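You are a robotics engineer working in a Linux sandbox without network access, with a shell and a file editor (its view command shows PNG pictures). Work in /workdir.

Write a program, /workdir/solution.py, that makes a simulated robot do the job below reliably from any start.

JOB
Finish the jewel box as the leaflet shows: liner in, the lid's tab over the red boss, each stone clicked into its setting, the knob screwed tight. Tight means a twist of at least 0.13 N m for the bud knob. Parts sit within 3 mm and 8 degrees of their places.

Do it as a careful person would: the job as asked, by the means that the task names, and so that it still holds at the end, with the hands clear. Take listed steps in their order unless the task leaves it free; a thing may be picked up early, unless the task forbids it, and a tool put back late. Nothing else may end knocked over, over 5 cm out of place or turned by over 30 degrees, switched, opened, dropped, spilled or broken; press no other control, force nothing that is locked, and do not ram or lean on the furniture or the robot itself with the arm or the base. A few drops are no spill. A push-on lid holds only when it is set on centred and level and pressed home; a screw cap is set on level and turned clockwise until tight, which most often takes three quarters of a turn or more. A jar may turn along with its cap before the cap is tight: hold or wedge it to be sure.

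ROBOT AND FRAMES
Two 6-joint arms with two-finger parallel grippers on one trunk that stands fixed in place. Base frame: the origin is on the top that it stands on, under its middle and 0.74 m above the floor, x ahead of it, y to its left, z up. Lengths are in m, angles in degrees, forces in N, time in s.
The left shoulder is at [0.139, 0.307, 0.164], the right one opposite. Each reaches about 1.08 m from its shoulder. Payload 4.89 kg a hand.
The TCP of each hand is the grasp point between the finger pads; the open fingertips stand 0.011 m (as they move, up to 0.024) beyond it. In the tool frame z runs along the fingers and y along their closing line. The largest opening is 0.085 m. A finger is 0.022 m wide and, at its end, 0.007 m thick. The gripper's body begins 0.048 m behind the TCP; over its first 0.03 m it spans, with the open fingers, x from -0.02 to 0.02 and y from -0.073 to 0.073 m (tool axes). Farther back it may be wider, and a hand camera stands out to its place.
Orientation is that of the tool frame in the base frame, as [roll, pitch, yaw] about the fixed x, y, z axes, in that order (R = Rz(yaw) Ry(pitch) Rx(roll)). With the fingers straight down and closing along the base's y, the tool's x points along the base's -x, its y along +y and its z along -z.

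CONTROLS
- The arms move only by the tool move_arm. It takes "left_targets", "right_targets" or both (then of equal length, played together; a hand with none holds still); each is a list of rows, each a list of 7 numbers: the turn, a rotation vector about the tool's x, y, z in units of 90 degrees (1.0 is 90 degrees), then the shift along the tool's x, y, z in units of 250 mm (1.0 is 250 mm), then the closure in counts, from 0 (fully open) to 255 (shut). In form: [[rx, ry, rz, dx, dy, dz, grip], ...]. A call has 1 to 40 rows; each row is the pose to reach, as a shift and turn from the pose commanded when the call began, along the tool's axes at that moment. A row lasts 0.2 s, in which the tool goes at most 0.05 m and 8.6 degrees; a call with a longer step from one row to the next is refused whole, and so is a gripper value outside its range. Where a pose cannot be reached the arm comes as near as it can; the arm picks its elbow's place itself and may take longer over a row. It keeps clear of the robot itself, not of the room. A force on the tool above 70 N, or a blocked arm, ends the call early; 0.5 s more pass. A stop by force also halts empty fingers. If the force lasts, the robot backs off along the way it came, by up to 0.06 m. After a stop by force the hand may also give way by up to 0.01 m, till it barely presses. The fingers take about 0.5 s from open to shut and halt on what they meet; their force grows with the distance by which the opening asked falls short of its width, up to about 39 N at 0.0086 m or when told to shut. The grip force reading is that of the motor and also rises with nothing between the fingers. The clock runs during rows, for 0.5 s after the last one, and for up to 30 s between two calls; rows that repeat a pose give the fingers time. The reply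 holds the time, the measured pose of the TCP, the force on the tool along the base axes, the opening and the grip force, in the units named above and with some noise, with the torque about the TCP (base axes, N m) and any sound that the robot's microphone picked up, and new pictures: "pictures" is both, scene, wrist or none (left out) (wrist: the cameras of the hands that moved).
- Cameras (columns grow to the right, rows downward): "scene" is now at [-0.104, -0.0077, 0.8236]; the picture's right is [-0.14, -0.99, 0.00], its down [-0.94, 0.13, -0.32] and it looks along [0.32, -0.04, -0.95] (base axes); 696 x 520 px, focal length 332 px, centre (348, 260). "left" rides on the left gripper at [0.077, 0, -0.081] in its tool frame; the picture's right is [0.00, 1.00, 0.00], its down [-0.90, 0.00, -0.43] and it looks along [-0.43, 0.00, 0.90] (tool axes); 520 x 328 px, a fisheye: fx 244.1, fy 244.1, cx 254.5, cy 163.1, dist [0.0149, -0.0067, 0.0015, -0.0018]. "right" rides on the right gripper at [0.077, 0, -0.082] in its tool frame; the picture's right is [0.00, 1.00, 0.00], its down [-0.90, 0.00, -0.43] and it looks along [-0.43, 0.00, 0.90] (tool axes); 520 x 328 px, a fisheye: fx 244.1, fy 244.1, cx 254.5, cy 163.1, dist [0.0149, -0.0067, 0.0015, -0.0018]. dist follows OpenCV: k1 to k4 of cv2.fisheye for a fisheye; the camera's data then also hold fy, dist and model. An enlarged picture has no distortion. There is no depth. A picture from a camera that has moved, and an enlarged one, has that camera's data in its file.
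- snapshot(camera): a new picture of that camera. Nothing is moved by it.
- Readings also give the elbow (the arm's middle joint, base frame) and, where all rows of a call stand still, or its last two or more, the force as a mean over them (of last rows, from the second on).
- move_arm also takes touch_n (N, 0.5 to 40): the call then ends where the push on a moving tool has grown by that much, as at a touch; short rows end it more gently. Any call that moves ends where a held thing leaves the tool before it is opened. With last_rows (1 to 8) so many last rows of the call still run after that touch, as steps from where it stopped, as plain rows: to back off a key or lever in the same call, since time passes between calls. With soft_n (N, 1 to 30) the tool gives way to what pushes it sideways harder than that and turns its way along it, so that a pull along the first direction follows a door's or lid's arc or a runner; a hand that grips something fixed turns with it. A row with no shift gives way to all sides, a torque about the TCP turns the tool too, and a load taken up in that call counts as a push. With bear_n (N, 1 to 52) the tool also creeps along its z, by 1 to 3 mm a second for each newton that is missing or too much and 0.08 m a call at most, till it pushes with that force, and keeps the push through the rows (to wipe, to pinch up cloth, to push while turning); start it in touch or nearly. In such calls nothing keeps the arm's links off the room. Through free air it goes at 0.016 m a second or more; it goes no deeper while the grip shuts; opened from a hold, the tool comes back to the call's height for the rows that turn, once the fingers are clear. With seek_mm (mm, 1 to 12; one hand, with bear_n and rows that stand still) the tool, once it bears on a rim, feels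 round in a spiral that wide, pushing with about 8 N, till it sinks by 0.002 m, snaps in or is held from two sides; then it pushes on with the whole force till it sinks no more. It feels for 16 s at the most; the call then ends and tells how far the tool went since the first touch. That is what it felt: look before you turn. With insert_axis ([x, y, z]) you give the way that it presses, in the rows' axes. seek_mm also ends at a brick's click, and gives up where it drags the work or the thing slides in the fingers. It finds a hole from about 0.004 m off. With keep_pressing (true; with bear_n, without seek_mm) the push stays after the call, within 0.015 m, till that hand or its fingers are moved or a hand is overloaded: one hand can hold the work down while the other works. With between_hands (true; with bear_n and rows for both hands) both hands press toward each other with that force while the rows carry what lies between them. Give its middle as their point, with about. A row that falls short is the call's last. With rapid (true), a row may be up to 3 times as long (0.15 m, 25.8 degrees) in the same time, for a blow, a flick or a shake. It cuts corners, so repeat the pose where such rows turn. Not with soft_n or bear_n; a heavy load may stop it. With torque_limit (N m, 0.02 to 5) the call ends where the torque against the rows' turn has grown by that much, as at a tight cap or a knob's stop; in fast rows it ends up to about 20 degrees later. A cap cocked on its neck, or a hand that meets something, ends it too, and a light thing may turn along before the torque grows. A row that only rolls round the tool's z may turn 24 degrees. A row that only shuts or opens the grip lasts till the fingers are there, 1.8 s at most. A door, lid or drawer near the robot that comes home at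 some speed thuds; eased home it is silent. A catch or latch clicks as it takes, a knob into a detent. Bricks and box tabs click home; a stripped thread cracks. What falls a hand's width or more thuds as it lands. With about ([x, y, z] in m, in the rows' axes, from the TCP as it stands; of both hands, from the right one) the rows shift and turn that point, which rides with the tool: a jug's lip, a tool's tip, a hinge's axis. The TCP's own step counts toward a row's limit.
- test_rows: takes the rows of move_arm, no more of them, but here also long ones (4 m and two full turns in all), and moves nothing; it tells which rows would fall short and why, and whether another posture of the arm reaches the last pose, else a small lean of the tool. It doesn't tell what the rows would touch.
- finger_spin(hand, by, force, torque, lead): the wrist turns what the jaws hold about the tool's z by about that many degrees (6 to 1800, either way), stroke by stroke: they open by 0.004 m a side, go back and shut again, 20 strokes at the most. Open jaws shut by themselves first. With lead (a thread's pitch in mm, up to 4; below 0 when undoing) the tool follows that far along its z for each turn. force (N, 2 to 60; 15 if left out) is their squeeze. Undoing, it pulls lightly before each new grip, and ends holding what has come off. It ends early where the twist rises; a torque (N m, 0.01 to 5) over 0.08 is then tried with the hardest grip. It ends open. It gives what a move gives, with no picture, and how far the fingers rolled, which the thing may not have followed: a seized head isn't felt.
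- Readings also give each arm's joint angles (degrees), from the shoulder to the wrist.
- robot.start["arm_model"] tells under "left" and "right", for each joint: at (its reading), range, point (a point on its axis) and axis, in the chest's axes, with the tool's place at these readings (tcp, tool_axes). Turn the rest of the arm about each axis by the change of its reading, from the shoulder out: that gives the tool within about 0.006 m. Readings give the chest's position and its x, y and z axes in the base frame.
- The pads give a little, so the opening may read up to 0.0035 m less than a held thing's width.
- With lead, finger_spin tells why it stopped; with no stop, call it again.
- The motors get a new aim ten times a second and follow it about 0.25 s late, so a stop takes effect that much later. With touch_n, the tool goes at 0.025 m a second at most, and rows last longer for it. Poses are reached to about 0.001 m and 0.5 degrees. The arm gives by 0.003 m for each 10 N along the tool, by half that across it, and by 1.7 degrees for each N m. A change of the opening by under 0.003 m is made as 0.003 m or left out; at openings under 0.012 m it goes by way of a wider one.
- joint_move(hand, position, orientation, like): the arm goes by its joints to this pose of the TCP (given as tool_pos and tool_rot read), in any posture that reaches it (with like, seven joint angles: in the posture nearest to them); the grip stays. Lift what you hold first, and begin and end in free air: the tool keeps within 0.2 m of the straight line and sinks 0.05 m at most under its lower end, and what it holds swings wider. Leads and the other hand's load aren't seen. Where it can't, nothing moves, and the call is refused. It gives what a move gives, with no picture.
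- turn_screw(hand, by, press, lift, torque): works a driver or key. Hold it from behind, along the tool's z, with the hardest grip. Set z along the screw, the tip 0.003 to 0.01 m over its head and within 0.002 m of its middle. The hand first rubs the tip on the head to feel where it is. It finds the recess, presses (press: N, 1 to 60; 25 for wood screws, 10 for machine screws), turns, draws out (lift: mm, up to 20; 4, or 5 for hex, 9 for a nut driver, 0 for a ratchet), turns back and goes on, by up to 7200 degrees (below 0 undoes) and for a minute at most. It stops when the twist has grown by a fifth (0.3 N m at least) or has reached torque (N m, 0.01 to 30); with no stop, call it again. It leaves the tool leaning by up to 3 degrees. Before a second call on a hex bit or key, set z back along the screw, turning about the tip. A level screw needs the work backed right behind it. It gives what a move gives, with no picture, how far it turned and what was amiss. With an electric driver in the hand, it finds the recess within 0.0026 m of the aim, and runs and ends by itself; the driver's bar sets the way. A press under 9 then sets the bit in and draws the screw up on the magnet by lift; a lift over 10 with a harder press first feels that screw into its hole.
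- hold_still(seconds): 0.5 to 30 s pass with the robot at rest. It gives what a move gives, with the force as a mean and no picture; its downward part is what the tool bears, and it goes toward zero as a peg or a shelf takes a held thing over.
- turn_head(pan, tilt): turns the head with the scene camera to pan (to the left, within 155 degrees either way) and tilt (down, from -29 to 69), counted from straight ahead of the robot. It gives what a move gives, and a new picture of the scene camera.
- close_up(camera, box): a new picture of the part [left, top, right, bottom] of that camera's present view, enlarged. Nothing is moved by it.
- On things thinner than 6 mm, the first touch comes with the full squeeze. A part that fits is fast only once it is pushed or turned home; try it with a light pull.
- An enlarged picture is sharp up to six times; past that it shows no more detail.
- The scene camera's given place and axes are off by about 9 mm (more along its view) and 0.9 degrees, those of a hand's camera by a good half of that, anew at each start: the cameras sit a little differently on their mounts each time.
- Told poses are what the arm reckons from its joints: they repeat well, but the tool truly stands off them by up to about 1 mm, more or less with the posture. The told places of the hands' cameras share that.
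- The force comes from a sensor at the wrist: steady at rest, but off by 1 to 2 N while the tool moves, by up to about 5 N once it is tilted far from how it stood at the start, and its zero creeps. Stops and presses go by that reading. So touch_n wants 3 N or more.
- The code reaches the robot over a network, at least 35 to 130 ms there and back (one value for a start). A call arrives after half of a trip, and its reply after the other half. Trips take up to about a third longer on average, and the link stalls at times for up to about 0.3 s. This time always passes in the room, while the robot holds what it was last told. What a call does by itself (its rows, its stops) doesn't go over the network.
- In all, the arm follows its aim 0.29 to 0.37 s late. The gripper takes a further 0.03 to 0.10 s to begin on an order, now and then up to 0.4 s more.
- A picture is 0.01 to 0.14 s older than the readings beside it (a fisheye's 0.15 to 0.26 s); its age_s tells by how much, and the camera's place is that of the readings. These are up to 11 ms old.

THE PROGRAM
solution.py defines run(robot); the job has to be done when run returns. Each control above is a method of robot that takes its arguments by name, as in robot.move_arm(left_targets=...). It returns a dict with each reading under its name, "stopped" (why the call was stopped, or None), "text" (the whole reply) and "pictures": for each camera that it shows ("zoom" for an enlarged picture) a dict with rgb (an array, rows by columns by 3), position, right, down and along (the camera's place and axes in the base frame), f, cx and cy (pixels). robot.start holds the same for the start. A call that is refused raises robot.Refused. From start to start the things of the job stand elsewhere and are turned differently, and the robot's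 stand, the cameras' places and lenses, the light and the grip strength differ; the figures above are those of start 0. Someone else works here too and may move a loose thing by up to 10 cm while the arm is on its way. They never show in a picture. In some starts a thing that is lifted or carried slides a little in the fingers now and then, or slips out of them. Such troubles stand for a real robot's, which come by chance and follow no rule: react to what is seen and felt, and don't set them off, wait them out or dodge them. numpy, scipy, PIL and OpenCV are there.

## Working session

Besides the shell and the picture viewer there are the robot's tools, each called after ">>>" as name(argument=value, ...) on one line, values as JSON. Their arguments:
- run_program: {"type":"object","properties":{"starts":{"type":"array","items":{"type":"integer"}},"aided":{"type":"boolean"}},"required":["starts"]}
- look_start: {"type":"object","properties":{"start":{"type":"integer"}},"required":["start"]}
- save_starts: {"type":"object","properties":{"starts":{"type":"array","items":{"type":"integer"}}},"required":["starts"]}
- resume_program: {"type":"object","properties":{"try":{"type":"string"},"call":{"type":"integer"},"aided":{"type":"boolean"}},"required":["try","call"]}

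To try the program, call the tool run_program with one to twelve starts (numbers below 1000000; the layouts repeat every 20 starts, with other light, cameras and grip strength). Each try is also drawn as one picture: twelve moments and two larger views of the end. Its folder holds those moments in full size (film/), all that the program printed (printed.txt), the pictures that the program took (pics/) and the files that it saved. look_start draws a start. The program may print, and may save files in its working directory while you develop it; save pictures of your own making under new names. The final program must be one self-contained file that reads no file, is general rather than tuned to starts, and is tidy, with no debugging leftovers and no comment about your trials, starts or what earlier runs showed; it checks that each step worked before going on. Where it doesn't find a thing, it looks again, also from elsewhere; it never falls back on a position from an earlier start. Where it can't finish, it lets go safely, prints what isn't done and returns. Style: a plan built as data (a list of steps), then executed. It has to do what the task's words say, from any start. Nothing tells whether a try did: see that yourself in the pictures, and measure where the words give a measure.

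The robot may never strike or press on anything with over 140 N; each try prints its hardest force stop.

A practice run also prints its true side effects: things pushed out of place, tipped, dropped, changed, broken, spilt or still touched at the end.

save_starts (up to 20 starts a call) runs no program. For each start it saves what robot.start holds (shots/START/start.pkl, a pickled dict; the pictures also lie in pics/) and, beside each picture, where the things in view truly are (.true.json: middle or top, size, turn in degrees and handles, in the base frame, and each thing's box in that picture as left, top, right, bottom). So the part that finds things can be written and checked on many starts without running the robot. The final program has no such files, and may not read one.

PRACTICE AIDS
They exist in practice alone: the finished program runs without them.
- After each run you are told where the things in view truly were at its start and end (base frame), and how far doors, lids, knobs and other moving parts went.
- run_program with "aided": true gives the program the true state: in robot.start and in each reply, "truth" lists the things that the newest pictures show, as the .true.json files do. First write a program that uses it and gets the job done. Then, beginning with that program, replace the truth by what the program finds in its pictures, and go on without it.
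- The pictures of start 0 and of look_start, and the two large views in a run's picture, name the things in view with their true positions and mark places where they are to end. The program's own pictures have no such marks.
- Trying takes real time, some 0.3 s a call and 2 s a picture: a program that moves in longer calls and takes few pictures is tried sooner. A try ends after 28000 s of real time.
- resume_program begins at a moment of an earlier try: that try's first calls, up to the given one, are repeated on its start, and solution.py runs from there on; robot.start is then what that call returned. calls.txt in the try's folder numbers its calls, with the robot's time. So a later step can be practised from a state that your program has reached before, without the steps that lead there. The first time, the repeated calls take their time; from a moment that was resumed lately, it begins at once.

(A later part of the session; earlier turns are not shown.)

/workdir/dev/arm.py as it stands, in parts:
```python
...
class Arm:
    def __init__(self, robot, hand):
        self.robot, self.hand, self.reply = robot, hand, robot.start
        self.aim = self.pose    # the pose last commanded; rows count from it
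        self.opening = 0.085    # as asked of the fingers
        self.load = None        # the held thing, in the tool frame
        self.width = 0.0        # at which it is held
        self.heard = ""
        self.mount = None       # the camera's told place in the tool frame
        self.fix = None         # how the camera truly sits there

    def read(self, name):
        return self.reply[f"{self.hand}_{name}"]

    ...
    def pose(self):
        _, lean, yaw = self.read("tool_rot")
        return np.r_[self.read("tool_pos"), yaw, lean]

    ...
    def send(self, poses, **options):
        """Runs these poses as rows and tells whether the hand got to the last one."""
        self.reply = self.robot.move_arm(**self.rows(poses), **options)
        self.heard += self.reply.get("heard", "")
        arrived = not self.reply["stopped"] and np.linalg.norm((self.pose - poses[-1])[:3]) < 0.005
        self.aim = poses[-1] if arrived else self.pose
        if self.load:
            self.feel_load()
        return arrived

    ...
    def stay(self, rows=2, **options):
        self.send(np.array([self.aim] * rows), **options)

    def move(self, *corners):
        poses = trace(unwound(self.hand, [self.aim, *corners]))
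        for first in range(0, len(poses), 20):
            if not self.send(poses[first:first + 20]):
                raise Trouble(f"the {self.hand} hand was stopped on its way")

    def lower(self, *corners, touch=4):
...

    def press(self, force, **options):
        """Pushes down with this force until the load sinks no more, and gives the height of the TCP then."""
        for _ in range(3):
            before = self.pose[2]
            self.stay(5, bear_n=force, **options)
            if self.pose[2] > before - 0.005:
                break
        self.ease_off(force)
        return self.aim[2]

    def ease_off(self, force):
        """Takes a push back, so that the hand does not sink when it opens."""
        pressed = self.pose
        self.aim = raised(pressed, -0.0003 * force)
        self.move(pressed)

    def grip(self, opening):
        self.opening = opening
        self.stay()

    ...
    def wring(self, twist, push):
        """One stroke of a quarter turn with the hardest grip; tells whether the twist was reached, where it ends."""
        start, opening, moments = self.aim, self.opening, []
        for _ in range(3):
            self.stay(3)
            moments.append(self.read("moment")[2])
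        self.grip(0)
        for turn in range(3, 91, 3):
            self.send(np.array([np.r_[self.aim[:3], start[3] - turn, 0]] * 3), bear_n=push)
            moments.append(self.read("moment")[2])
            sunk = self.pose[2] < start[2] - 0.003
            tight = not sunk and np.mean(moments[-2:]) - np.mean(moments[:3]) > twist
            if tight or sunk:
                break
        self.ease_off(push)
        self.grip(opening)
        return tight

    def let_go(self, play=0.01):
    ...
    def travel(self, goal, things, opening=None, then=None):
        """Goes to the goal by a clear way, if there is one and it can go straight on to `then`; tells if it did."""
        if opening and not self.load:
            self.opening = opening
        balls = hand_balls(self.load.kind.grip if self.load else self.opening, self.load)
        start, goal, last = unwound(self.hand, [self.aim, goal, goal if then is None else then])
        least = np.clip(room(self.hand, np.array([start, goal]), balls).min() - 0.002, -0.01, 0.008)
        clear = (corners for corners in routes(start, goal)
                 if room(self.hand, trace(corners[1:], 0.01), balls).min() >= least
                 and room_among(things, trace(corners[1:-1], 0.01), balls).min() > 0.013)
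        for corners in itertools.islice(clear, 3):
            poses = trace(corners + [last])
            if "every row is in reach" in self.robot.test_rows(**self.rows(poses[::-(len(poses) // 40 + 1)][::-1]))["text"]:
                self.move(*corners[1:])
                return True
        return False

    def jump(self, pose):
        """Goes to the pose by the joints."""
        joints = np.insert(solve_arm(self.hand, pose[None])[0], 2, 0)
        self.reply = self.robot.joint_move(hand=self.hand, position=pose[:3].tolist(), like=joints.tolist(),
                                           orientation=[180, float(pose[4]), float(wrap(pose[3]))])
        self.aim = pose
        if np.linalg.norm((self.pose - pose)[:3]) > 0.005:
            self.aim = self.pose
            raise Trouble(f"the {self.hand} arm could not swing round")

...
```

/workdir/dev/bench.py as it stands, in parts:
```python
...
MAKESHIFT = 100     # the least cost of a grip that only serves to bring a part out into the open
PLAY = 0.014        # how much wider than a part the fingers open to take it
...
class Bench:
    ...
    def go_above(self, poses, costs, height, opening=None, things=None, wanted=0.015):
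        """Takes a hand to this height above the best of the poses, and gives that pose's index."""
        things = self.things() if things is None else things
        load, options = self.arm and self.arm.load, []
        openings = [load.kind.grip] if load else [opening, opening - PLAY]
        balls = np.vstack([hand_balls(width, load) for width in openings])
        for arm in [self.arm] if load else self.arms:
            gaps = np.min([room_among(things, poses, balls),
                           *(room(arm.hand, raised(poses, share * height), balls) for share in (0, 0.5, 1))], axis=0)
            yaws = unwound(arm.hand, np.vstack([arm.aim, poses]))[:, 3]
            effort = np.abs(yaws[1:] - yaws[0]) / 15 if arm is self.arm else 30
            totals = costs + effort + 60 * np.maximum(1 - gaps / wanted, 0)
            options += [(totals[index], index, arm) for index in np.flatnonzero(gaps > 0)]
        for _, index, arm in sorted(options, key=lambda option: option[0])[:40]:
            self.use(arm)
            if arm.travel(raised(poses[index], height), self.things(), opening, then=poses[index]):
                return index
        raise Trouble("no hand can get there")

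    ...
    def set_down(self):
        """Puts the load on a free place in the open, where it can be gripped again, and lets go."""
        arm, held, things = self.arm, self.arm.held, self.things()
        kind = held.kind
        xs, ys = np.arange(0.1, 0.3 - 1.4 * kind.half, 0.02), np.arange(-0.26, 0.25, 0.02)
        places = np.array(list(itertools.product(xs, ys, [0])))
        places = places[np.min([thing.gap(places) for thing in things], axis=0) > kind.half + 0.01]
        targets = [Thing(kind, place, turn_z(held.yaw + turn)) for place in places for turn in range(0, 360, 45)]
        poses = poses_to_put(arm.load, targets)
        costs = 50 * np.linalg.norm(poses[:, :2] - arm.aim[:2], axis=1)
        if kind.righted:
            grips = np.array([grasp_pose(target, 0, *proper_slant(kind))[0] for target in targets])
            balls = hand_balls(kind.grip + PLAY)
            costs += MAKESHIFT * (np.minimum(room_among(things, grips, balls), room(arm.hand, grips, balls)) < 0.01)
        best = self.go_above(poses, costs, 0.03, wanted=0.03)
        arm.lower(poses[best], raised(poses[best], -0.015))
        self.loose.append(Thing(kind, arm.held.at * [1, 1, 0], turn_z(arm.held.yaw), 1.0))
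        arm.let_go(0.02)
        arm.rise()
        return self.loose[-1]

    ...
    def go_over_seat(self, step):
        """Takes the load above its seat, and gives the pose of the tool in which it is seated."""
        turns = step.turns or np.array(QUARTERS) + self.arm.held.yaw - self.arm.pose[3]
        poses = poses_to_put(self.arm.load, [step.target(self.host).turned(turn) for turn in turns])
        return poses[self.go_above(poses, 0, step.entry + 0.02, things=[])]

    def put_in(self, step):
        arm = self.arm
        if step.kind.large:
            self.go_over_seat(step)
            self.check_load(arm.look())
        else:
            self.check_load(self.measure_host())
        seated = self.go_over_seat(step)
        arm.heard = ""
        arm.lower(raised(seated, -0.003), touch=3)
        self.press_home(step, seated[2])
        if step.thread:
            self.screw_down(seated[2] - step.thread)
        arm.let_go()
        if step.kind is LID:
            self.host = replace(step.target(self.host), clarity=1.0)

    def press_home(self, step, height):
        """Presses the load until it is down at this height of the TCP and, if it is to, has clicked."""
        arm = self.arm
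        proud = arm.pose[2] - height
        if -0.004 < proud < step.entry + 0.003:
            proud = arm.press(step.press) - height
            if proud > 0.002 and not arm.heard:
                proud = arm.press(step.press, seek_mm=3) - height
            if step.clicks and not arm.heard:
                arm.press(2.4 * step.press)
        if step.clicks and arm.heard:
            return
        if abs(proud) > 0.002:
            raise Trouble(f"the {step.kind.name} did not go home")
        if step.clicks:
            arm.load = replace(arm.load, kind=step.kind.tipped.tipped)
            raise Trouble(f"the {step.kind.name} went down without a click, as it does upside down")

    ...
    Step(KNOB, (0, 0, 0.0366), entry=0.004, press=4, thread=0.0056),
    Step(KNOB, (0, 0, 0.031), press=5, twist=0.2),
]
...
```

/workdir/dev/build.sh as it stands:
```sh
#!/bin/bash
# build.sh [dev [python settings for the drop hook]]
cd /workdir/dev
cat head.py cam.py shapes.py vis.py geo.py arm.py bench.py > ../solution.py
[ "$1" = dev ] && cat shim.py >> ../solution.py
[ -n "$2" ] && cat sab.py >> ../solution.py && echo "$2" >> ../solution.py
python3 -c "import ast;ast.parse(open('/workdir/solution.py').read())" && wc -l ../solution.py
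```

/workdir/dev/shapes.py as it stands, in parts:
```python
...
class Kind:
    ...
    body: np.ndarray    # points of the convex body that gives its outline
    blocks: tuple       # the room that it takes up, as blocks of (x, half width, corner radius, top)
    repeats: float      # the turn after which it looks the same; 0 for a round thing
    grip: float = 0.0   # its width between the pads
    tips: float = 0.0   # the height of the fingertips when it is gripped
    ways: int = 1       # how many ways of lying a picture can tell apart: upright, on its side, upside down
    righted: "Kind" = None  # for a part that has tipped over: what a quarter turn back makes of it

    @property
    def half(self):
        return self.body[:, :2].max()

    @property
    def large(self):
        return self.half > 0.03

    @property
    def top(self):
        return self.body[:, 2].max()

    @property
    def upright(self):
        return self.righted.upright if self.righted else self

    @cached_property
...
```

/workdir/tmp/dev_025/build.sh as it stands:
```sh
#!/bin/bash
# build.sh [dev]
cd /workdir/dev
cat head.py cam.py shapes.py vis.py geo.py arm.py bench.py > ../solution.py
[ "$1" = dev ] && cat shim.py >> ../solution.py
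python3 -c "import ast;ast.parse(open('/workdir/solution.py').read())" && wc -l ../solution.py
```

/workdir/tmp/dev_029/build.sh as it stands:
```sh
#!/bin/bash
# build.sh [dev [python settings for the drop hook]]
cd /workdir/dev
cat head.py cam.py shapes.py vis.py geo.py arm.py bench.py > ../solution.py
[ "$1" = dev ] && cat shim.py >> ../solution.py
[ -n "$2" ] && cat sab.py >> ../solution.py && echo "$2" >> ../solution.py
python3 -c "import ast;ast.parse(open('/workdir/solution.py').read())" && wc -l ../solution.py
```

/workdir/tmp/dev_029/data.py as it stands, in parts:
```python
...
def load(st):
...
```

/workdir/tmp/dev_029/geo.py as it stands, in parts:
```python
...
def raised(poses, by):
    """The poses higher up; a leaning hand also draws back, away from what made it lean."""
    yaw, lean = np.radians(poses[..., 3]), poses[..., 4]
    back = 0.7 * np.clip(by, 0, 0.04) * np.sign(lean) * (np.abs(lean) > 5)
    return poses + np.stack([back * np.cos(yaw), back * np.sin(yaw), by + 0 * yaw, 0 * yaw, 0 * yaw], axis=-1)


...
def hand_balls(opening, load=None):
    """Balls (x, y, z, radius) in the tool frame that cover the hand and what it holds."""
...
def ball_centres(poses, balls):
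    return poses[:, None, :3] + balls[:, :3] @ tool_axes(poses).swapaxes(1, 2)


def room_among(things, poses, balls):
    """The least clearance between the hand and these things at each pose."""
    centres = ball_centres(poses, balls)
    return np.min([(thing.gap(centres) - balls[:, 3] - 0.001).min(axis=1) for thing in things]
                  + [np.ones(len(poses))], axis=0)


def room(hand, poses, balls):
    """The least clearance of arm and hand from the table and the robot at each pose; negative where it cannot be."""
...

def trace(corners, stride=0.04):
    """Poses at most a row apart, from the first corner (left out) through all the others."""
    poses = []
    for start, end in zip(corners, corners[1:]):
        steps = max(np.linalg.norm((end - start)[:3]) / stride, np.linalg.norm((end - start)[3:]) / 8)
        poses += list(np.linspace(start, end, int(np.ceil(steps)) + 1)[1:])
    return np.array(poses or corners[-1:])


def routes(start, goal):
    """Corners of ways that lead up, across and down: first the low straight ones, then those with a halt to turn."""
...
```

```bash
cd /workdir; for s in 20 21 22 23 24 25 26 27 28 29 30 31; do echo == $s; awk '/^> put_in lotus/{p=1} /^[<!] put_in/{p=0} p' runs/031_start$s/log.txt | grep "touch_n\|bear_n\|^> press_home\|^!" | sed 's/the force on the tool changed by as much as was asked; the commanded p/TOUCH/;s/move_ //' | cut -c1-220; done
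```

```text
== 20
#457 r t496.2 9 {'touch_n': 3} [0.1312, -0.0485, 0.0969] [179.8, 0.0, 14.9] F[0.0, -0.2, -1.0] M0.01 w0.0325 TOUCH  e[-0.2, 0.4, 18.0]
> press_home lotus collar(0, 0, 0.023) 0.0819018819688124
#458 r t498.0 5 {'bear_n': 6} [0.1314, -0.0487, 0.0865] [179.8, 0.0, 14.9] F[-0.1, -0.3, -0.8] M0.01 w0.0325   e[0.2, -0.2, -10.4]
#459 r t499.8 5 {'bear_n': 6} [0.1314, -0.0487, 0.0818] [180.0, -0.1, 14.9] F[-1.7, -3.0, 8.3] M0.0 w0.0325   e[0.0, 0.0, -4.7]
== 21
! measure_host: the lotus collar slipped out of the fingers
#428 l t489.6 9 {'touch_n': 3} [0.1326, 0.0018, 0.0974] [179.9, 0.1, -14.9] F[0.8, 0.0, -1.1] M0.01 w0.0333 TOUCH  e[-0.5, 0.5, 18.2]
> press_home lotus collar(0, 0, 0.023) 0.08220176759006373
#429 l t491.4 5 {'bear_n': 6} [0.1324, 0.0017, 0.0923] [179.8, 0.3, -14.9] F[-3.6, 0.3, 1.3] M0.01 w0.0333   e[-0.2, -0.1, -5.1]
#430 l t493.3 5 {'bear_n': 6} [0.1326, 0.0012, 0.0882] [179.8, 0.2, -14.9] F[-2.6, 0.2, 1.0] M0.02 w0.0333   e[0.2, -0.5, -4.1]
#432 l t512.6 5 {'bear_n': 6, 'seek_mm': 3} [0.1303, 0.0014, 0.0794] [180.0, -0.2, -14.4] F[2.2, -1.3, 5.5] M0.01 w0.0325  {'the left tool went since the first touch': [-0.0024, 0.0006, -0.0027]} e[-2.3, 0.2, -8.8]
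#433 l t529.5 5 {'bear_n': 6, 'seek_mm': 3} [0.1303, 0.0053, 0.0779] [179.9, 0.1, -16.8] F[-4.4, -2.7, 5.3] M0.03 w0.0325  {'the left tool went since the first touch': [-0.0001, 0.0036, -0.0017]} e[0.0, 3.9, -1.5]
! press_home: the lotus collar did not go home
#474 l t575.6 9 {'touch_n': 3} [0.1309, 0.0042, 0.0815] [-179.9, 0.3, -15.9] F[0.6, 0.0, 0.5] M0.0 w0.0339 TOUCH  e[-0.4, 0.1, 2.9]
> press_home lotus collar(0, 0, 0.023) 0.08160323955576446
#475 l t577.4 5 {'bear_n': 6} [0.1309, 0.0042, 0.0815] [-179.9, 0.3, -15.9] F[0.2, 1.1, 5.2] M0.0 w0.0339   e[0.0, 0.0, 0.0]
== 22
#357 r t384.9 9 {'touch_n': 3} [0.1302, 0.0023, 0.0815] [179.9, 0.2, -14.6] F[0.4, 0.1, 0.8] M0.01 w0.0325 TOUCH  e[0.4, 0.8, 3.1]
> press_home lotus collar(0, 0, 0.023) 0.08139858943319891
#358 r t386.6 5 {'bear_n': 6} [0.1301, 0.0021, 0.0815] [179.9, 0.2, -14.6] F[-0.2, 1.5, 5.6] M0.0 w0.0325   e[-0.1, -0.2, 0.0]
== 23
#509 l t565.6 9 {'touch_n': 3} [0.131, -0.0483, 0.0812] [180.0, -0.1, 14.6] F[0.4, -0.2, 1.2] M0.01 w0.0336 TOUCH  e[0.0, 0.1, 2.9]
> press_home lotus collar(0, 0, 0.023) 0.08130153853312047
#510 l t567.4 5 {'bear_n': 6} [0.131, -0.0483, 0.0812] [180.0, -0.1, 14.6] F[-0.2, -0.1, 3.3] M0.0 w0.0336   e[0.0, 0.0, 0.0]
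== 24
== 25
#383 r t427.3 9 {'touch_n': 3} [0.1312, 0.001, 0.0816] [-179.9, 0.0, -14.9] F[-0.9, 0.6, 0.7] M0.01 w0.0324 TOUCH  e[-0.0, -0.1, 2.5]
> press_home lotus collar(0, 0, 0.023) 0.08210224333759929
#384 r t429.1 5 {'bear_n': 6} [0.1312, 0.001, 0.0816] [-179.9, 0.0, -14.9] F[-1.3, -0.9, 6.2] M-0.01 w0.0324   e[0.0, 0.0, 0.0]
== 26
#378 r t388.8 9 {'touch_n': 3} [0.129, -0.053, 0.0815] [179.9, -0.2, 16.7] F[0.0, 0.2, 1.3] M-0.01 w0.0323 TOUCH  e[0.2, -0.1, 2.7]
> press_home lotus collar(0, 0, 0.023) 0.0817995189532509
#379 r t390.4 5 {'bear_n': 6} [0.129, -0.053, 0.0815] [179.9, -0.2, 16.7] F[-1.1, -0.7, 6.6] M-0.02 w0.0323   e[0.0, 0.0, 0.0]
== 27
#333 r t368.1 9 {'touch_n': 3} [0.1319, 0.0026, 0.0816] [179.9, -0.2, 14.9] F[-0.4, -0.7, 0.8] M0.03 w0.0339 TOUCH  e[0.1, 0.3, 2.7]
> press_home lotus collar(0, 0, 0.023) 0.08189865460624499
#334 r t369.9 5 {'bear_n': 6} [0.1319, 0.0026, 0.0816] [179.9, -0.2, 14.9] F[-0.5, -0.7, 3.0] M0.03 w0.0339   e[0.0, 0.0, 0.0]
== 28
#369 l t410.7 9 {'touch_n': 3} [0.1321, -0.0488, 0.0813] [179.9, 0.0, -15.0] F[-0.1, 0.6, 0.3] M-0.01 w0.034 TOUCH  e[0.5, 0.3, 2.7]
> press_home lotus collar(0, 0, 0.023) 0.08160159618131922
#370 l t412.4 5 {'bear_n': 6} [0.1321, -0.0489, 0.0813] [179.9, -0.1, -15.0] F[-1.0, 2.0, 5.3] M-0.01 w0.034   e[0.0, -0.1, 0.0]
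== 29
#466 r t511.5 9 {'touch_n': 3} [0.1296, 0.0511, 0.0822] [179.9, 0.2, -15.4] F[-0.8, 0.3, 0.3] M0.01 w0.0325 TOUCH  e[-0.3, 0.0, 3.0]
> press_home lotus collar(0, 0, 0.023) 0.08220190067616977
#467 r t513.2 5 {'bear_n': 6} [0.1296, 0.0512, 0.0822] [179.9, 0.1, -15.4] F[-0.9, -1.1, 5.2] M0.0 w0.0325   e[0.0, 0.1, 0.0]
== 30
! measure_host: the lotus collar slipped out of the fingers
#392 l t430.6 9 {'touch_n': 3} [0.1304, -0.049, 0.0817] [179.9, 0.0, 15.0] F[1.3, -0.5, 1.6] M0.03 w0.034 TOUCH  e[0.1, 0.0, 3.0]
> press_home lotus collar(0, 0, 0.023) 0.08170138407960441
#393 l t432.3 5 {'bear_n': 6} [0.1304, -0.049, 0.0817] [179.9, 0.0, 15.0] F[0.7, 0.4, 6.0] M0.03 w0.034   e[0.0, 0.0, 0.0]
== 31
#366 r t389.9 9 {'touch_n': 3} [0.1289, -0.0585, 0.0814] [179.9, 0.2, 17.4] F[0.5, -0.8, 1.3] M0.02 w0.0327 TOUCH  e[-0.0, 0.1, 2.7]
> press_home lotus collar(0, 0, 0.023) 0.08170137122684713
#367 r t391.6 5 {'bear_n': 6} [0.1289, -0.0585, 0.0814] [179.9, 0.2, 17.4] F[0.3, -1.5, 5.9] M0.03 w0.0327   e[0.0, 0.0, 0.0]
```

```bash
cd /workdir; for s in 20 21 22 23 25 26 27 28 29 30 31; do echo -n "$s: "; awk '/^> tighten/{p=1} /^[<!] tighten/{p=0} p' runs/031_start$s/log.txt | grep "bear_n\|3  \[" | sed 's/.* M\([-0-9.]*\) .*/\1/' | tr '\n' ' '; echo; done
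```

```text
20: 0.02 0.03 0.02 0.25 0.23 
21: 0.0 0.01 0.01 0.09 0.09 0.19 0.23 
22: 0.0 0.01 0.0 0.16 0.22 0.21 
23: 0.03 0.03 0.03 0.14 0.18 0.19 0.27 0.22 
25: 0.0 0.0 0.0 0.27 0.25 
26: 0.02 0.01 0.02 0.09 0.11 0.11 0.11 0.19 0.19 0.2 0.21 0.2 0.21 0.15 0.15 0.13 0.08 0.07 0.04 0.03 0.05 0.16 0.26 0.23 
27: 0.01 0.01 0.01 0.01 0.04 0.05 0.07 0.1 0.12 0.16 0.19 0.22 0.16 0.2 0.2 0.18 0.18 0.14 0.15 0.11 0.1 0.08 0.01 0.01 0.01 0.12 0.11 0.07 0.03 0.03 -0.01 0.01 0.11 0.24 0.19 
28: 0.0 0.0 0.01 0.06 0.03 0.04 0.06 0.12 0.13 0.23 0.25 
29: 0.02 0.02 0.02 0.29 0.28 
30: 0.03 0.02 0.02 0.07 0.04 0.05 0.05 0.03 0.06 0.03 0.05 0.05 0.05 0.04 0.05 0.04 0.04 0.03 0.06 0.06 0.05 0.06 0.04 0.07 0.05 0.04 0.04 0.07 0.25 0.35 
31: 0.01 0.02 0.01 0.11 0.13 0.2 0.17 0.16 0.17 0.17 0.22 0.27 
```

```bash
cd /workdir; awk '/^> do bud knob\(0, 0, 0.0366/{p=1} /^> tighten/{p=0} p' runs/031_start27/log.txt | grep "^[<!P]\|touch_n\|bear_n\|finge \| test \|REFUSED" | grep -v "^< free_hand\|^< fetch" | sed 's/the force on the tool changed by as much as was asked; the commanded p/TOUCH/;s/move_ //' | cut -c1-200
```

```text
< measure_part <bud [-11.5, 301.4, -0.0] y47.0 c0.78> 
#349 r t385.9 8 {'touch_n': 4} [-0.0118, 0.3016, 0.0275] [179.9, -0.2, -104.8] F[0.0, 0.1, 0.4] M0.0 w0.0397   e[-0.3, 0.2, 0.3]
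< pick True <bud [0.2, -0.0, 27.5] y-151.8 c0.66>
! measure_host: the bud knob slipped out of the fingers
! put_in: the bud knob slipped out of the fingers
PRINT To fit the bud knob: the bud knob slipped out of the fingers.
< survey  <lid [131.3, 1.9, 34.0] y-0.0 c0.88> <turquoise [176.3, 46.9, 44.0] y-0.0 c0.00> <turquoise [176.3, -43.1, 44.0] y-0.0 c0.00> <turquoise [86.3, 46.9, 44.0] y-0.0 c0.00> <turquoise [86.3, -43
< measure_host  <lid [131.3, 1.8, 34.0] y0.0 c0.80>
< find_host  <lid [131.3, 1.8, 34.0] y0.0 c0.80>
< measure_part <bud/ [-43.4, 269.1, -0.0] y-153.6 c0.43> 
< inspect <bud/ [-42.6, 268.5, -0.0] y-153.3 c0.28> 
< measure_part <bud/ [-44.4, 268.7, -0.0] y-158.5 c0.45> 
#393 r t447.8 8 {'touch_n': 4} [-0.0447, 0.2688, 0.0271] [179.8, 0.0, -158.4] F[-0.2, 0.4, 0.2] M0.01 w0.04   e[-0.3, 0.1, -0.1]
< pick False <bud/ [1.1, 0.1, 27.0] y-0.7 c0.30>
#399 r t455.2 9 {'touch_n': 4} [0.1213, 0.2203, 0.0264] [179.9, -0.1, -158.4] F[0.0, -0.3, 0.0] M0.01 w0.0256 TOUCH  e[0.2, 0.1, 14.4]
< set_down <bud/ [120.2, 220.0, -0.0] y-157.7 c1.00> 
< measure_part <bud/ [123.1, 220.2, -0.0] y-157.3 c0.44> 
< inspect <bud/ [123.3, 220.7, -0.0] y-156.0 c0.30> 
< measure_part <bud/ [123.4, 219.9, -0.0] y-159.9 c0.51> 
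#421 r t477.3 8 {'touch_n': 4} [0.1231, 0.2199, 0.0274] [179.9, 0.0, 20.3] F[-0.3, 0.5, 0.4] M0.0 w0.0397   e[-0.3, -0.0, 0.2]
< pick False <bud/ [-0.3, 0.1, 27.3] y-177.9 c0.49>
#427 r t483.8 9 {'touch_n': 4} [0.1205, 0.2202, 0.0272] [179.9, 0.0, 20.3] F[-0.6, 0.2, -0.5] M-0.01 w0.025 TOUCH  e[0.4, -0.0, 14.9]
< set_down <bud/ [120.3, 220.0, -0.0] y-161.8 c1.00> 
< measure_part <bud/ [117.9, 224.8, -0.0] y-163.5 c0.46> 
< inspect <bud/ [118.0, 223.6, -0.0] y-140.8 c0.39> 
< measure_part <bud/ [118.0, 223.7, -0.0] y-143.9 c0.48> 
#449 r t505.1 8 {'touch_n': 4} [0.1181, 0.2235, 0.0272] [179.8, -0.1, -144.0] F[-0.1, 0.1, 0.4] M0.0 w0.04   e[0.1, -0.2, -0.0]
< pick False <bud/ [2.4, -0.2, 27.1] y-1.5 c0.42>
#455 r t511.8 9 {'touch_n': 4} [0.162, 0.2213, 0.0266] [179.8, -0.1, -143.9] F[0.0, -0.1, -0.3] M0.0 w0.0259 TOUCH  e[0.1, -0.3, 14.5]
< set_down <bud/ [160.1, 219.7, -0.0] y-142.4 c1.00> 
< measure_part <bud/ [160.9, 222.4, -0.0] y-140.0 c0.47> 
< inspect <bud/ [161.3, 223.7, -0.0] y-139.3 c0.32> 
< measure_part <bud/ [160.6, 222.5, -0.0] y-141.5 c0.66> 
#477 r t535.6 10 {'touch_n': 4} [0.1561, 0.2187, 0.028] [-180.0, 25.1, -141.4] F[-1.2, 0.1, 0.3] M-0.04 w0.04   e[-0.2, -0.3, 0.3]
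< pick False <bud [-11.5, 0.1, 22.2] y-0.2 c0.66>
#481 r t543.8 11 {'touch_n': 4} [0.1563, 0.2223, 0.0232] [179.7, -64.6, -171.6] F[3.3, -0.9, 0.9] M-0.1 w0.0256 TOUCH  e[1.2, 0.3, 18.4]
< set_down <bud [141.3, 220.3, 0.0] y-171.8 c1.00> 
< measure_part <bud [150.6, 216.7, -0.0] y15.4 c0.90> 
< inspect <bud [150.3, 216.8, -0.0] y15.4 c0.98> 
< measure_part <bud [150.5, 216.7, -0.0] y15.4 c0.99> 
#503 r t565.2 8 {'touch_n': 4} [0.151, 0.2169, 0.0272] [-179.9, 0.2, -45.1] F[-0.4, 0.1, 0.2] M0.01 w0.0397   e[0.5, 0.2, -0.0]
< pick True <bud [-0.1, -0.0, 27.1] y-60.5 c0.60>
< measure_host  <lid [131.4, 2.0, 34.0] y0.0 c0.80>
! check_load: the bud knob slid in the fingers
! put_in: the bud knob slid in the fingers
PRINT To fit the bud knob: the bud knob slid in the fingers.
#513 r t575.7 9 {'touch_n': 4} [0.1003, 0.1603, 0.0261] [179.9, 0.1, 0.0] F[-0.2, 0.2, -0.5] M-0.02 w0.0253 TOUCH  e[0.1, 0.3, 14.0]
< set_down <bud [100.2, 160.3, -0.0] y60.5 c1.00> 
< measure_host  <lid [131.4, 1.9, 34.0] y0.0 c0.90>
< find_host  <lid [131.4, 1.9, 34.0] y0.0 c0.90>
< measure_part <bud [100.2, 160.2, -0.0] y60.5 c0.99> 
< inspect <bud [100.3, 160.3, -0.0] y60.5 c0.96> 
< measure_part <bud [100.4, 160.5, -0.0] y60.2 c0.91> 
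#539 r t600.1 9 {'touch_n': 4} [0.1005, 0.1604, 0.0272] [179.9, 0.0, -119.8] F[-0.4, -0.1, -0.2] M-0.01 w0.04   e[0.1, -0.1, -0.0]
< pick True <bud [0.3, -0.0, 27.1] y-180.0 c0.64>
< measure_host  <lid [131.1, 1.6, 34.0] y-0.0 c0.78>
< check_load  <bud [0.7, 0.5, 27.1] y-180.0 c0.51>
#549 r t611.4 6 {'touch_n': 3} [0.1304, 0.0016, 0.0977] [-179.9, 0.0, -0.1] F[0.1, 0.2, 0.9] M0.0 w0.0259 TOUCH  e[0.1, -0.5, 3.0]
#550 r t613.1 5 {'bear_n': 4} [0.1304, 0.0018, 0.0977] [180.0, 0.0, -0.1] F[-0.8, -3.3, 3.5] M-0.02 w0.0259   e[0.0, 0.2, 0.0]
< press_home  
#552 finge r t673.5 0 {'by': 1800, 'force': 20, 'torque': 0.06, 'lead': np.float64(1.0)} [0.1302, 0.0009, 0.0944] [179.6, -0.2, 90.6] F[0.1, 0.2, -0.4] M-0.01 w0.039  {'fingers rolled': 990.0, 'stroke
#553 finge r t739.5 0 {'by': 1800, 'force': 20, 'torque': 0.06, 'lead': np.float64(1.0)} [0.1304, 0.0001, 0.091] [179.6, 0.2, 90.9] F[-0.3, 0.0, -0.4] M-0.02 w0.039  {'fingers rolled': 900.0, 'strokes
#554 finge r t776.8 0 {'by': 1800, 'force': 20, 'torque': 0.06, 'lead': np.float64(1.0)} [0.1308, 0.0011, 0.0899] [-179.7, 0.3, -141.1] F[0.0, -0.4, -0.4] M0.0 w0.039 the twist at the wrist rose to th
< screw_down  
< put_in  
< measure_host  <lid [130.6, 0.5, 34.0] y-0.0 c0.89>
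< do  
```

```bash
cd /workdir; cp -r dev tmp/dev_031; python3 - <<'E'
import re
def sub(f, a, b):
    s=open(f).read(); assert s.count(a)==1,(f,a,s.count(a)); open(f,'w').write(s.replace(a,b))
A='dev/arm.py'; B='dev/bench.py'; G='dev/geo.py'; S='dev/shapes.py'
sub(S,'''    @property
    def top(self):
        return self.body[:, 2].max()
''','''    @property
    def top(self):
        return self.body[:, 2].max()

    @property
    def sag(self):
        """How much lower it may hang once it has slid and tilted in the fingers."""
        return 0.6 * self.half
''')
sub(G,'''def trace(corners''','''def room_to_descend(hand, things, poses, balls, height):
    """The least clearance at each pose and on the way down to it from this height."""
    return np.min([room_among(things, poses, balls),
                   *(room(hand, raised(poses, share * height), balls) for share in (0, 0.5, 1))], axis=0)


def trace(corners''')
sub(A,'''        self.heard = ""
''','''        self.clicked = False
''')
sub(A,'''        self.heard += self.reply.get("heard", "")
''','''        self.clicked |= "snap" in self.reply.get("heard", "")
''')
sub(A,'''            if not self.send(poses[first:first + 20]):
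                raise''','''            if not self.send(poses[first:first + 20]):
                self.send(trace([self.aim, raised(self.aim, 0.04)]))
                raise''')
sub(A,'''    def press(self, force, **options):
        """Pushes down with this force until the load sinks no more, and gives the height of the TCP then."""
        for _ in range(3):
            before = self.pose[2]
            self.stay(5, bear_n=force, **options)
            if self.pose[2] > before - 0.005:
                break
''','''    def press(self, force):
        """Pushes down with this force until the load clicks or sinks no more, and gives the TCP's height then."""
        for _ in range(6):
            before = self.pose[2]
            self.stay(5, bear_n=force)
            if self.clicked or self.pose[2] > before - 0.0015:
                break
''')
sub(A,'''        start, opening, moments = self.aim, self.opening, []
        for _ in range(3):
            self.stay(3)
            moments.append(self.read("moment")[2])
        self.grip(0)
        for turn in range(3, 91, 3):
            self.send(np.array([np.r_[self.aim[:3], start[3] - turn, 0]] * 3), bear_n=push)
            moments.append(self.read("moment")[2])
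            sunk = self.pose[2] < start[2] - 0.003
            tight = not sunk and np.mean(moments[-2:]) - np.mean(moments[:3]) > twist
            if tight or sunk:
                break
        self.ease_off(push)
        self.grip(opening)
        return tight
''','''        start, opening, idle, reached = self.aim, self.opening, [], 0
        for _ in range(3):
            self.stay(3)
            idle.append(self.read("moment")[2])
        self.grip(0)
        for turn in range(3, 91, 3):
            self.send(np.array([np.r_[self.aim[:3], start[3] - turn, 0]] * 3), bear_n=push)
            if self.pose[2] < start[2] - 0.003:     # the fingers slide down
                break
            reached += self.read("moment")[2] - np.mean(idle) > twist
            if reached == 2:
                break
        self.ease_off(push)
        self.grip(opening)
        return reached == 2
''')
sub(A,'''"""One stroke of a quarter turn with the hardest grip; tells whether the twist was reached, where it ends."""''',
 '''"""Up to a quarter turn with the hardest grip; tells whether two readings showed the twist."""''')
sub(A,'''        clear = (corners''','''        margin = 0.011 + (self.load.kind.sag if self.load else 0.002)
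        clear = (corners''')
sub(A,'''balls).min() > 0.013)''','''balls).min() > margin)''')
sub(B,'''            gaps = np.min([room_among(things, poses, balls),
                           *(room(arm.hand, raised(poses, share * height), balls) for share in (0, 0.5, 1))], axis=0)
''','''            gaps = room_to_descend(arm.hand, things, poses, balls, height)
''')
sub(B,'''            balls = hand_balls(kind.grip + PLAY)
            costs += MAKESHIFT * (np.minimum(room_among(things, grips, balls), room(arm.hand, grips, balls)) < 0.01)
        best = self.go_above(poses, costs, 0.03, wanted=0.03)
''','''            gaps = room_to_descend(arm.hand, things, grips, hand_balls(kind.grip + PLAY), 0.04)
            costs += MAKESHIFT * np.clip(1 - gaps / 0.03, 0, 1)
        best = self.go_above(poses, costs, 0.022 + kind.sag, wanted=0.03)
''')
sub(B,'''step.entry + 0.02, things=[])]''','''step.entry + 0.015 + step.kind.sag, things=[])]''')
sub(B,'''        arm.heard = ""
''','''        arm.clicked = False
''')
sub(B,'''            if proud > 0.002 and not arm.heard:
                proud = arm.press(step.press, seek_mm=3) - height
            if step.clicks and not arm.heard:
                arm.press(2.4 * step.press)
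        if step.clicks and arm.heard:
''','''            if proud > 0.002 and not arm.clicked:
                arm.stay(5, bear_n=step.press, seek_mm=3)
                proud = arm.press(step.press) - height
            if step.clicks and not arm.clicked:
                arm.press(2.4 * step.press)
        if step.clicks and arm.clicked:
''')
sub(B,'twist=0.2)','twist=0.18)')
E
grep -n "heard" dev/arm.py dev/bench.py; grep -h "'heard'" runs/031_*/log.txt | sed "s/.*'heard': '\([^']*\)'.*/\1/" | sort | uniq -c; grep -B1 -A3 "'heard'" runs/031_start22/log.txt | cut -c1-200 | head -30; dev/build.sh dev
```

```text
dev/arm.py:52:        self.clicked |= "snap" in self.reply.get("heard", "")
     88 snap
#128 move_ r t154.5 4  [0.1749, 0.0458, 0.0969] [-179.9, -0.2, 1.3] F[-0.1, -0.4, 0.1] M0.01 w0.0178   e[-0.0, 0.2, -0.4]
#129 move_ r t156.5 6 {'touch_n': 3} [0.1748, 0.0457, 0.0742] [180.0, -0.1, 1.3] F[0.0, -0.4, -2.1] M0.03 w0.0178 the force on the tool changed by as much as was asked; the commanded p {'heard': 'snap
> press_home turquoise stone(0.045, 0.045, 0.01) 0.07329937231743829
#130 move_ r t158.2 5 {'bear_n': 20} [0.1751, 0.0456, 0.0734] [179.9, -0.1, 1.3] F[-2.9, -5.5, 18.8] M0.03 w0.0178   e[0.3, -0.1, -0.8]
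#131 move_ r t159.2 1  [0.1751, 0.0456, 0.0734] [179.9, -0.1, 1.3] F[-1.0, -1.9, 5.4] M0.03 w0.0178   e[0.0, 0.0, 0.0]
--
> press_home turquoise stone(0.045, -0.045, 0.01) 0.07370016267967755
#156 move_ r t184.5 5 {'bear_n': 20} [0.1756, -0.0436, 0.074] [-179.9, 0.0, 0.0] F[-2.9, -4.3, 20.3] M0.03 w0.0178  {'heard': 'snap'} e[-0.1, -0.2, -1.2]
#157 move_ r t185.5 1  [0.1756, -0.0437, 0.074] [-179.9, 0.0, 0.0] F[-0.2, -0.4, 3.2] M0.05 w0.0178   e[0.0, -0.1, 0.0]
< press_home  
#158 move_ r t186.8 2  [0.1756, -0.0438, 0.073] [-179.9, 0.0, 0.0] F[0.3, 0.0, 0.2] M0.01 w0.028   e[0.0, -0.2, -1.0]
--
> press_home turquoise stone(-0.045, 0.045, 0.01) 0.07329871304437624
#182 move_ r t209.6 5 {'bear_n': 20} [0.0854, 0.0458, 0.0736] [180.0, 0.0, 0.7] F[-1.8, -4.7, 18.9] M0.02 w0.0178  {'heard': 'snap'} e[0.6, 0.4, -1.4]
#183 move_ r t210.6 1  [0.0854, 0.0458, 0.0736] [180.0, 0.0, 0.7] F[-0.4, -0.5, 3.5] M0.02 w0.0178   e[0.0, 0.0, 0.0]
< press_home  
#184 move_ r t211.9 2  [0.0853, 0.0456, 0.0726] [180.0, 0.0, 0.7] F[0.1, 0.2, 0.3] M0.01 w0.028   e[-0.1, -0.2, -1.0]
--
> press_home turquoise stone(-0.045, -0.045, 0.01) 0.07289908852163664
#208 move_ r t235.0 5 {'bear_n': 20} [0.0847, -0.0439, 0.0735] [179.9, 0.1, 0.6] F[-1.9, -4.8, 17.7] M-0.02 w0.0178  {'heard': 'snap'} e[-0.2, 0.0, -0.9]
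#209 move_ r t235.9 1  [0.0848, -0.0439, 0.0735] [179.9, 0.1, 0.6] F[-0.4, -0.8, 3.9] M-0.01 w0.0178   e[0.1, 0.0, 0.0]
< press_home  
#210 move_ r t237.3 2  [0.0847, -0.0439, 0.0724] [179.9, 0.1, 0.6] F[-0.1, 0.3, 0.3] M0.02 w0.028   e[0.0, 0.0, -1.1]
--
> press_home coral stone(0.045, 0, 0.01) 0.07389818953930843
#254 move_ r t281.9 5 {'bear_n': 20} [0.175, 0.0018, 0.0741] [179.9, 0.1, 0.1] F[-2.8, -4.6, 20.3] M0.0 w0.0175  {'heard': 'snap'} e[0.2, -0.1, -1.2]
#255 move_ r t282.8 1  [0.175, 0.0018, 0.0741] [179.9, 0.1, 0.1] F[-0.4, -0.8, 3.7] M0.0 w0.0175   e[0.0, 0.0, 0.0]
< press_home  
#256 move_ r t284.1 2  [0.1751, 0.0016, 0.0731] [179.9, 0.1, 0.1] F[0.3, 0.2, 0.1] M0.0 w0.028   e[0.1, -0.2, -1.0]
--
1309 ../solution.py
```

```bash
cd /workdir; python3 - <<'E'
def sub(f, a, b):
    s=open(f).read(); assert s.count(a)==1,(f,a,s.count(a)); open(f,'w').write(s.replace(a,b))
A='dev/arm.py'
s=open(A).read()
i=s.index("        margin = 0.011"); j=s.index("    def jump(")
s=s[:i]+'''        margin = 0.011 + (self.load.kind.sag if self.load else 0.002)

        def clear(corners):
            across = trace(corners[1:-1], 0.01)
            return (ball_centres(across, balls)[..., 2].min() > margin
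                    and room_among(things, across, balls).min() > margin
                    and room(self.hand, trace(corners[1:], 0.01), balls).min() >= least)

        for corners in itertools.islice(filter(clear, routes(start, goal)), 3):
            poses = trace(corners + [last])
            rows = self.rows(poses[::-(len(poses) // 40 + 1)][::-1])
            if "every row is in reach" in self.robot.test_rows(**rows)["text"]:
                self.move(*corners[1:])
                return True
        return False

'''+s[j:]
open(A,'w').write(s)
E
dev/build.sh dev
```

```text
1314 ../solution.py
```

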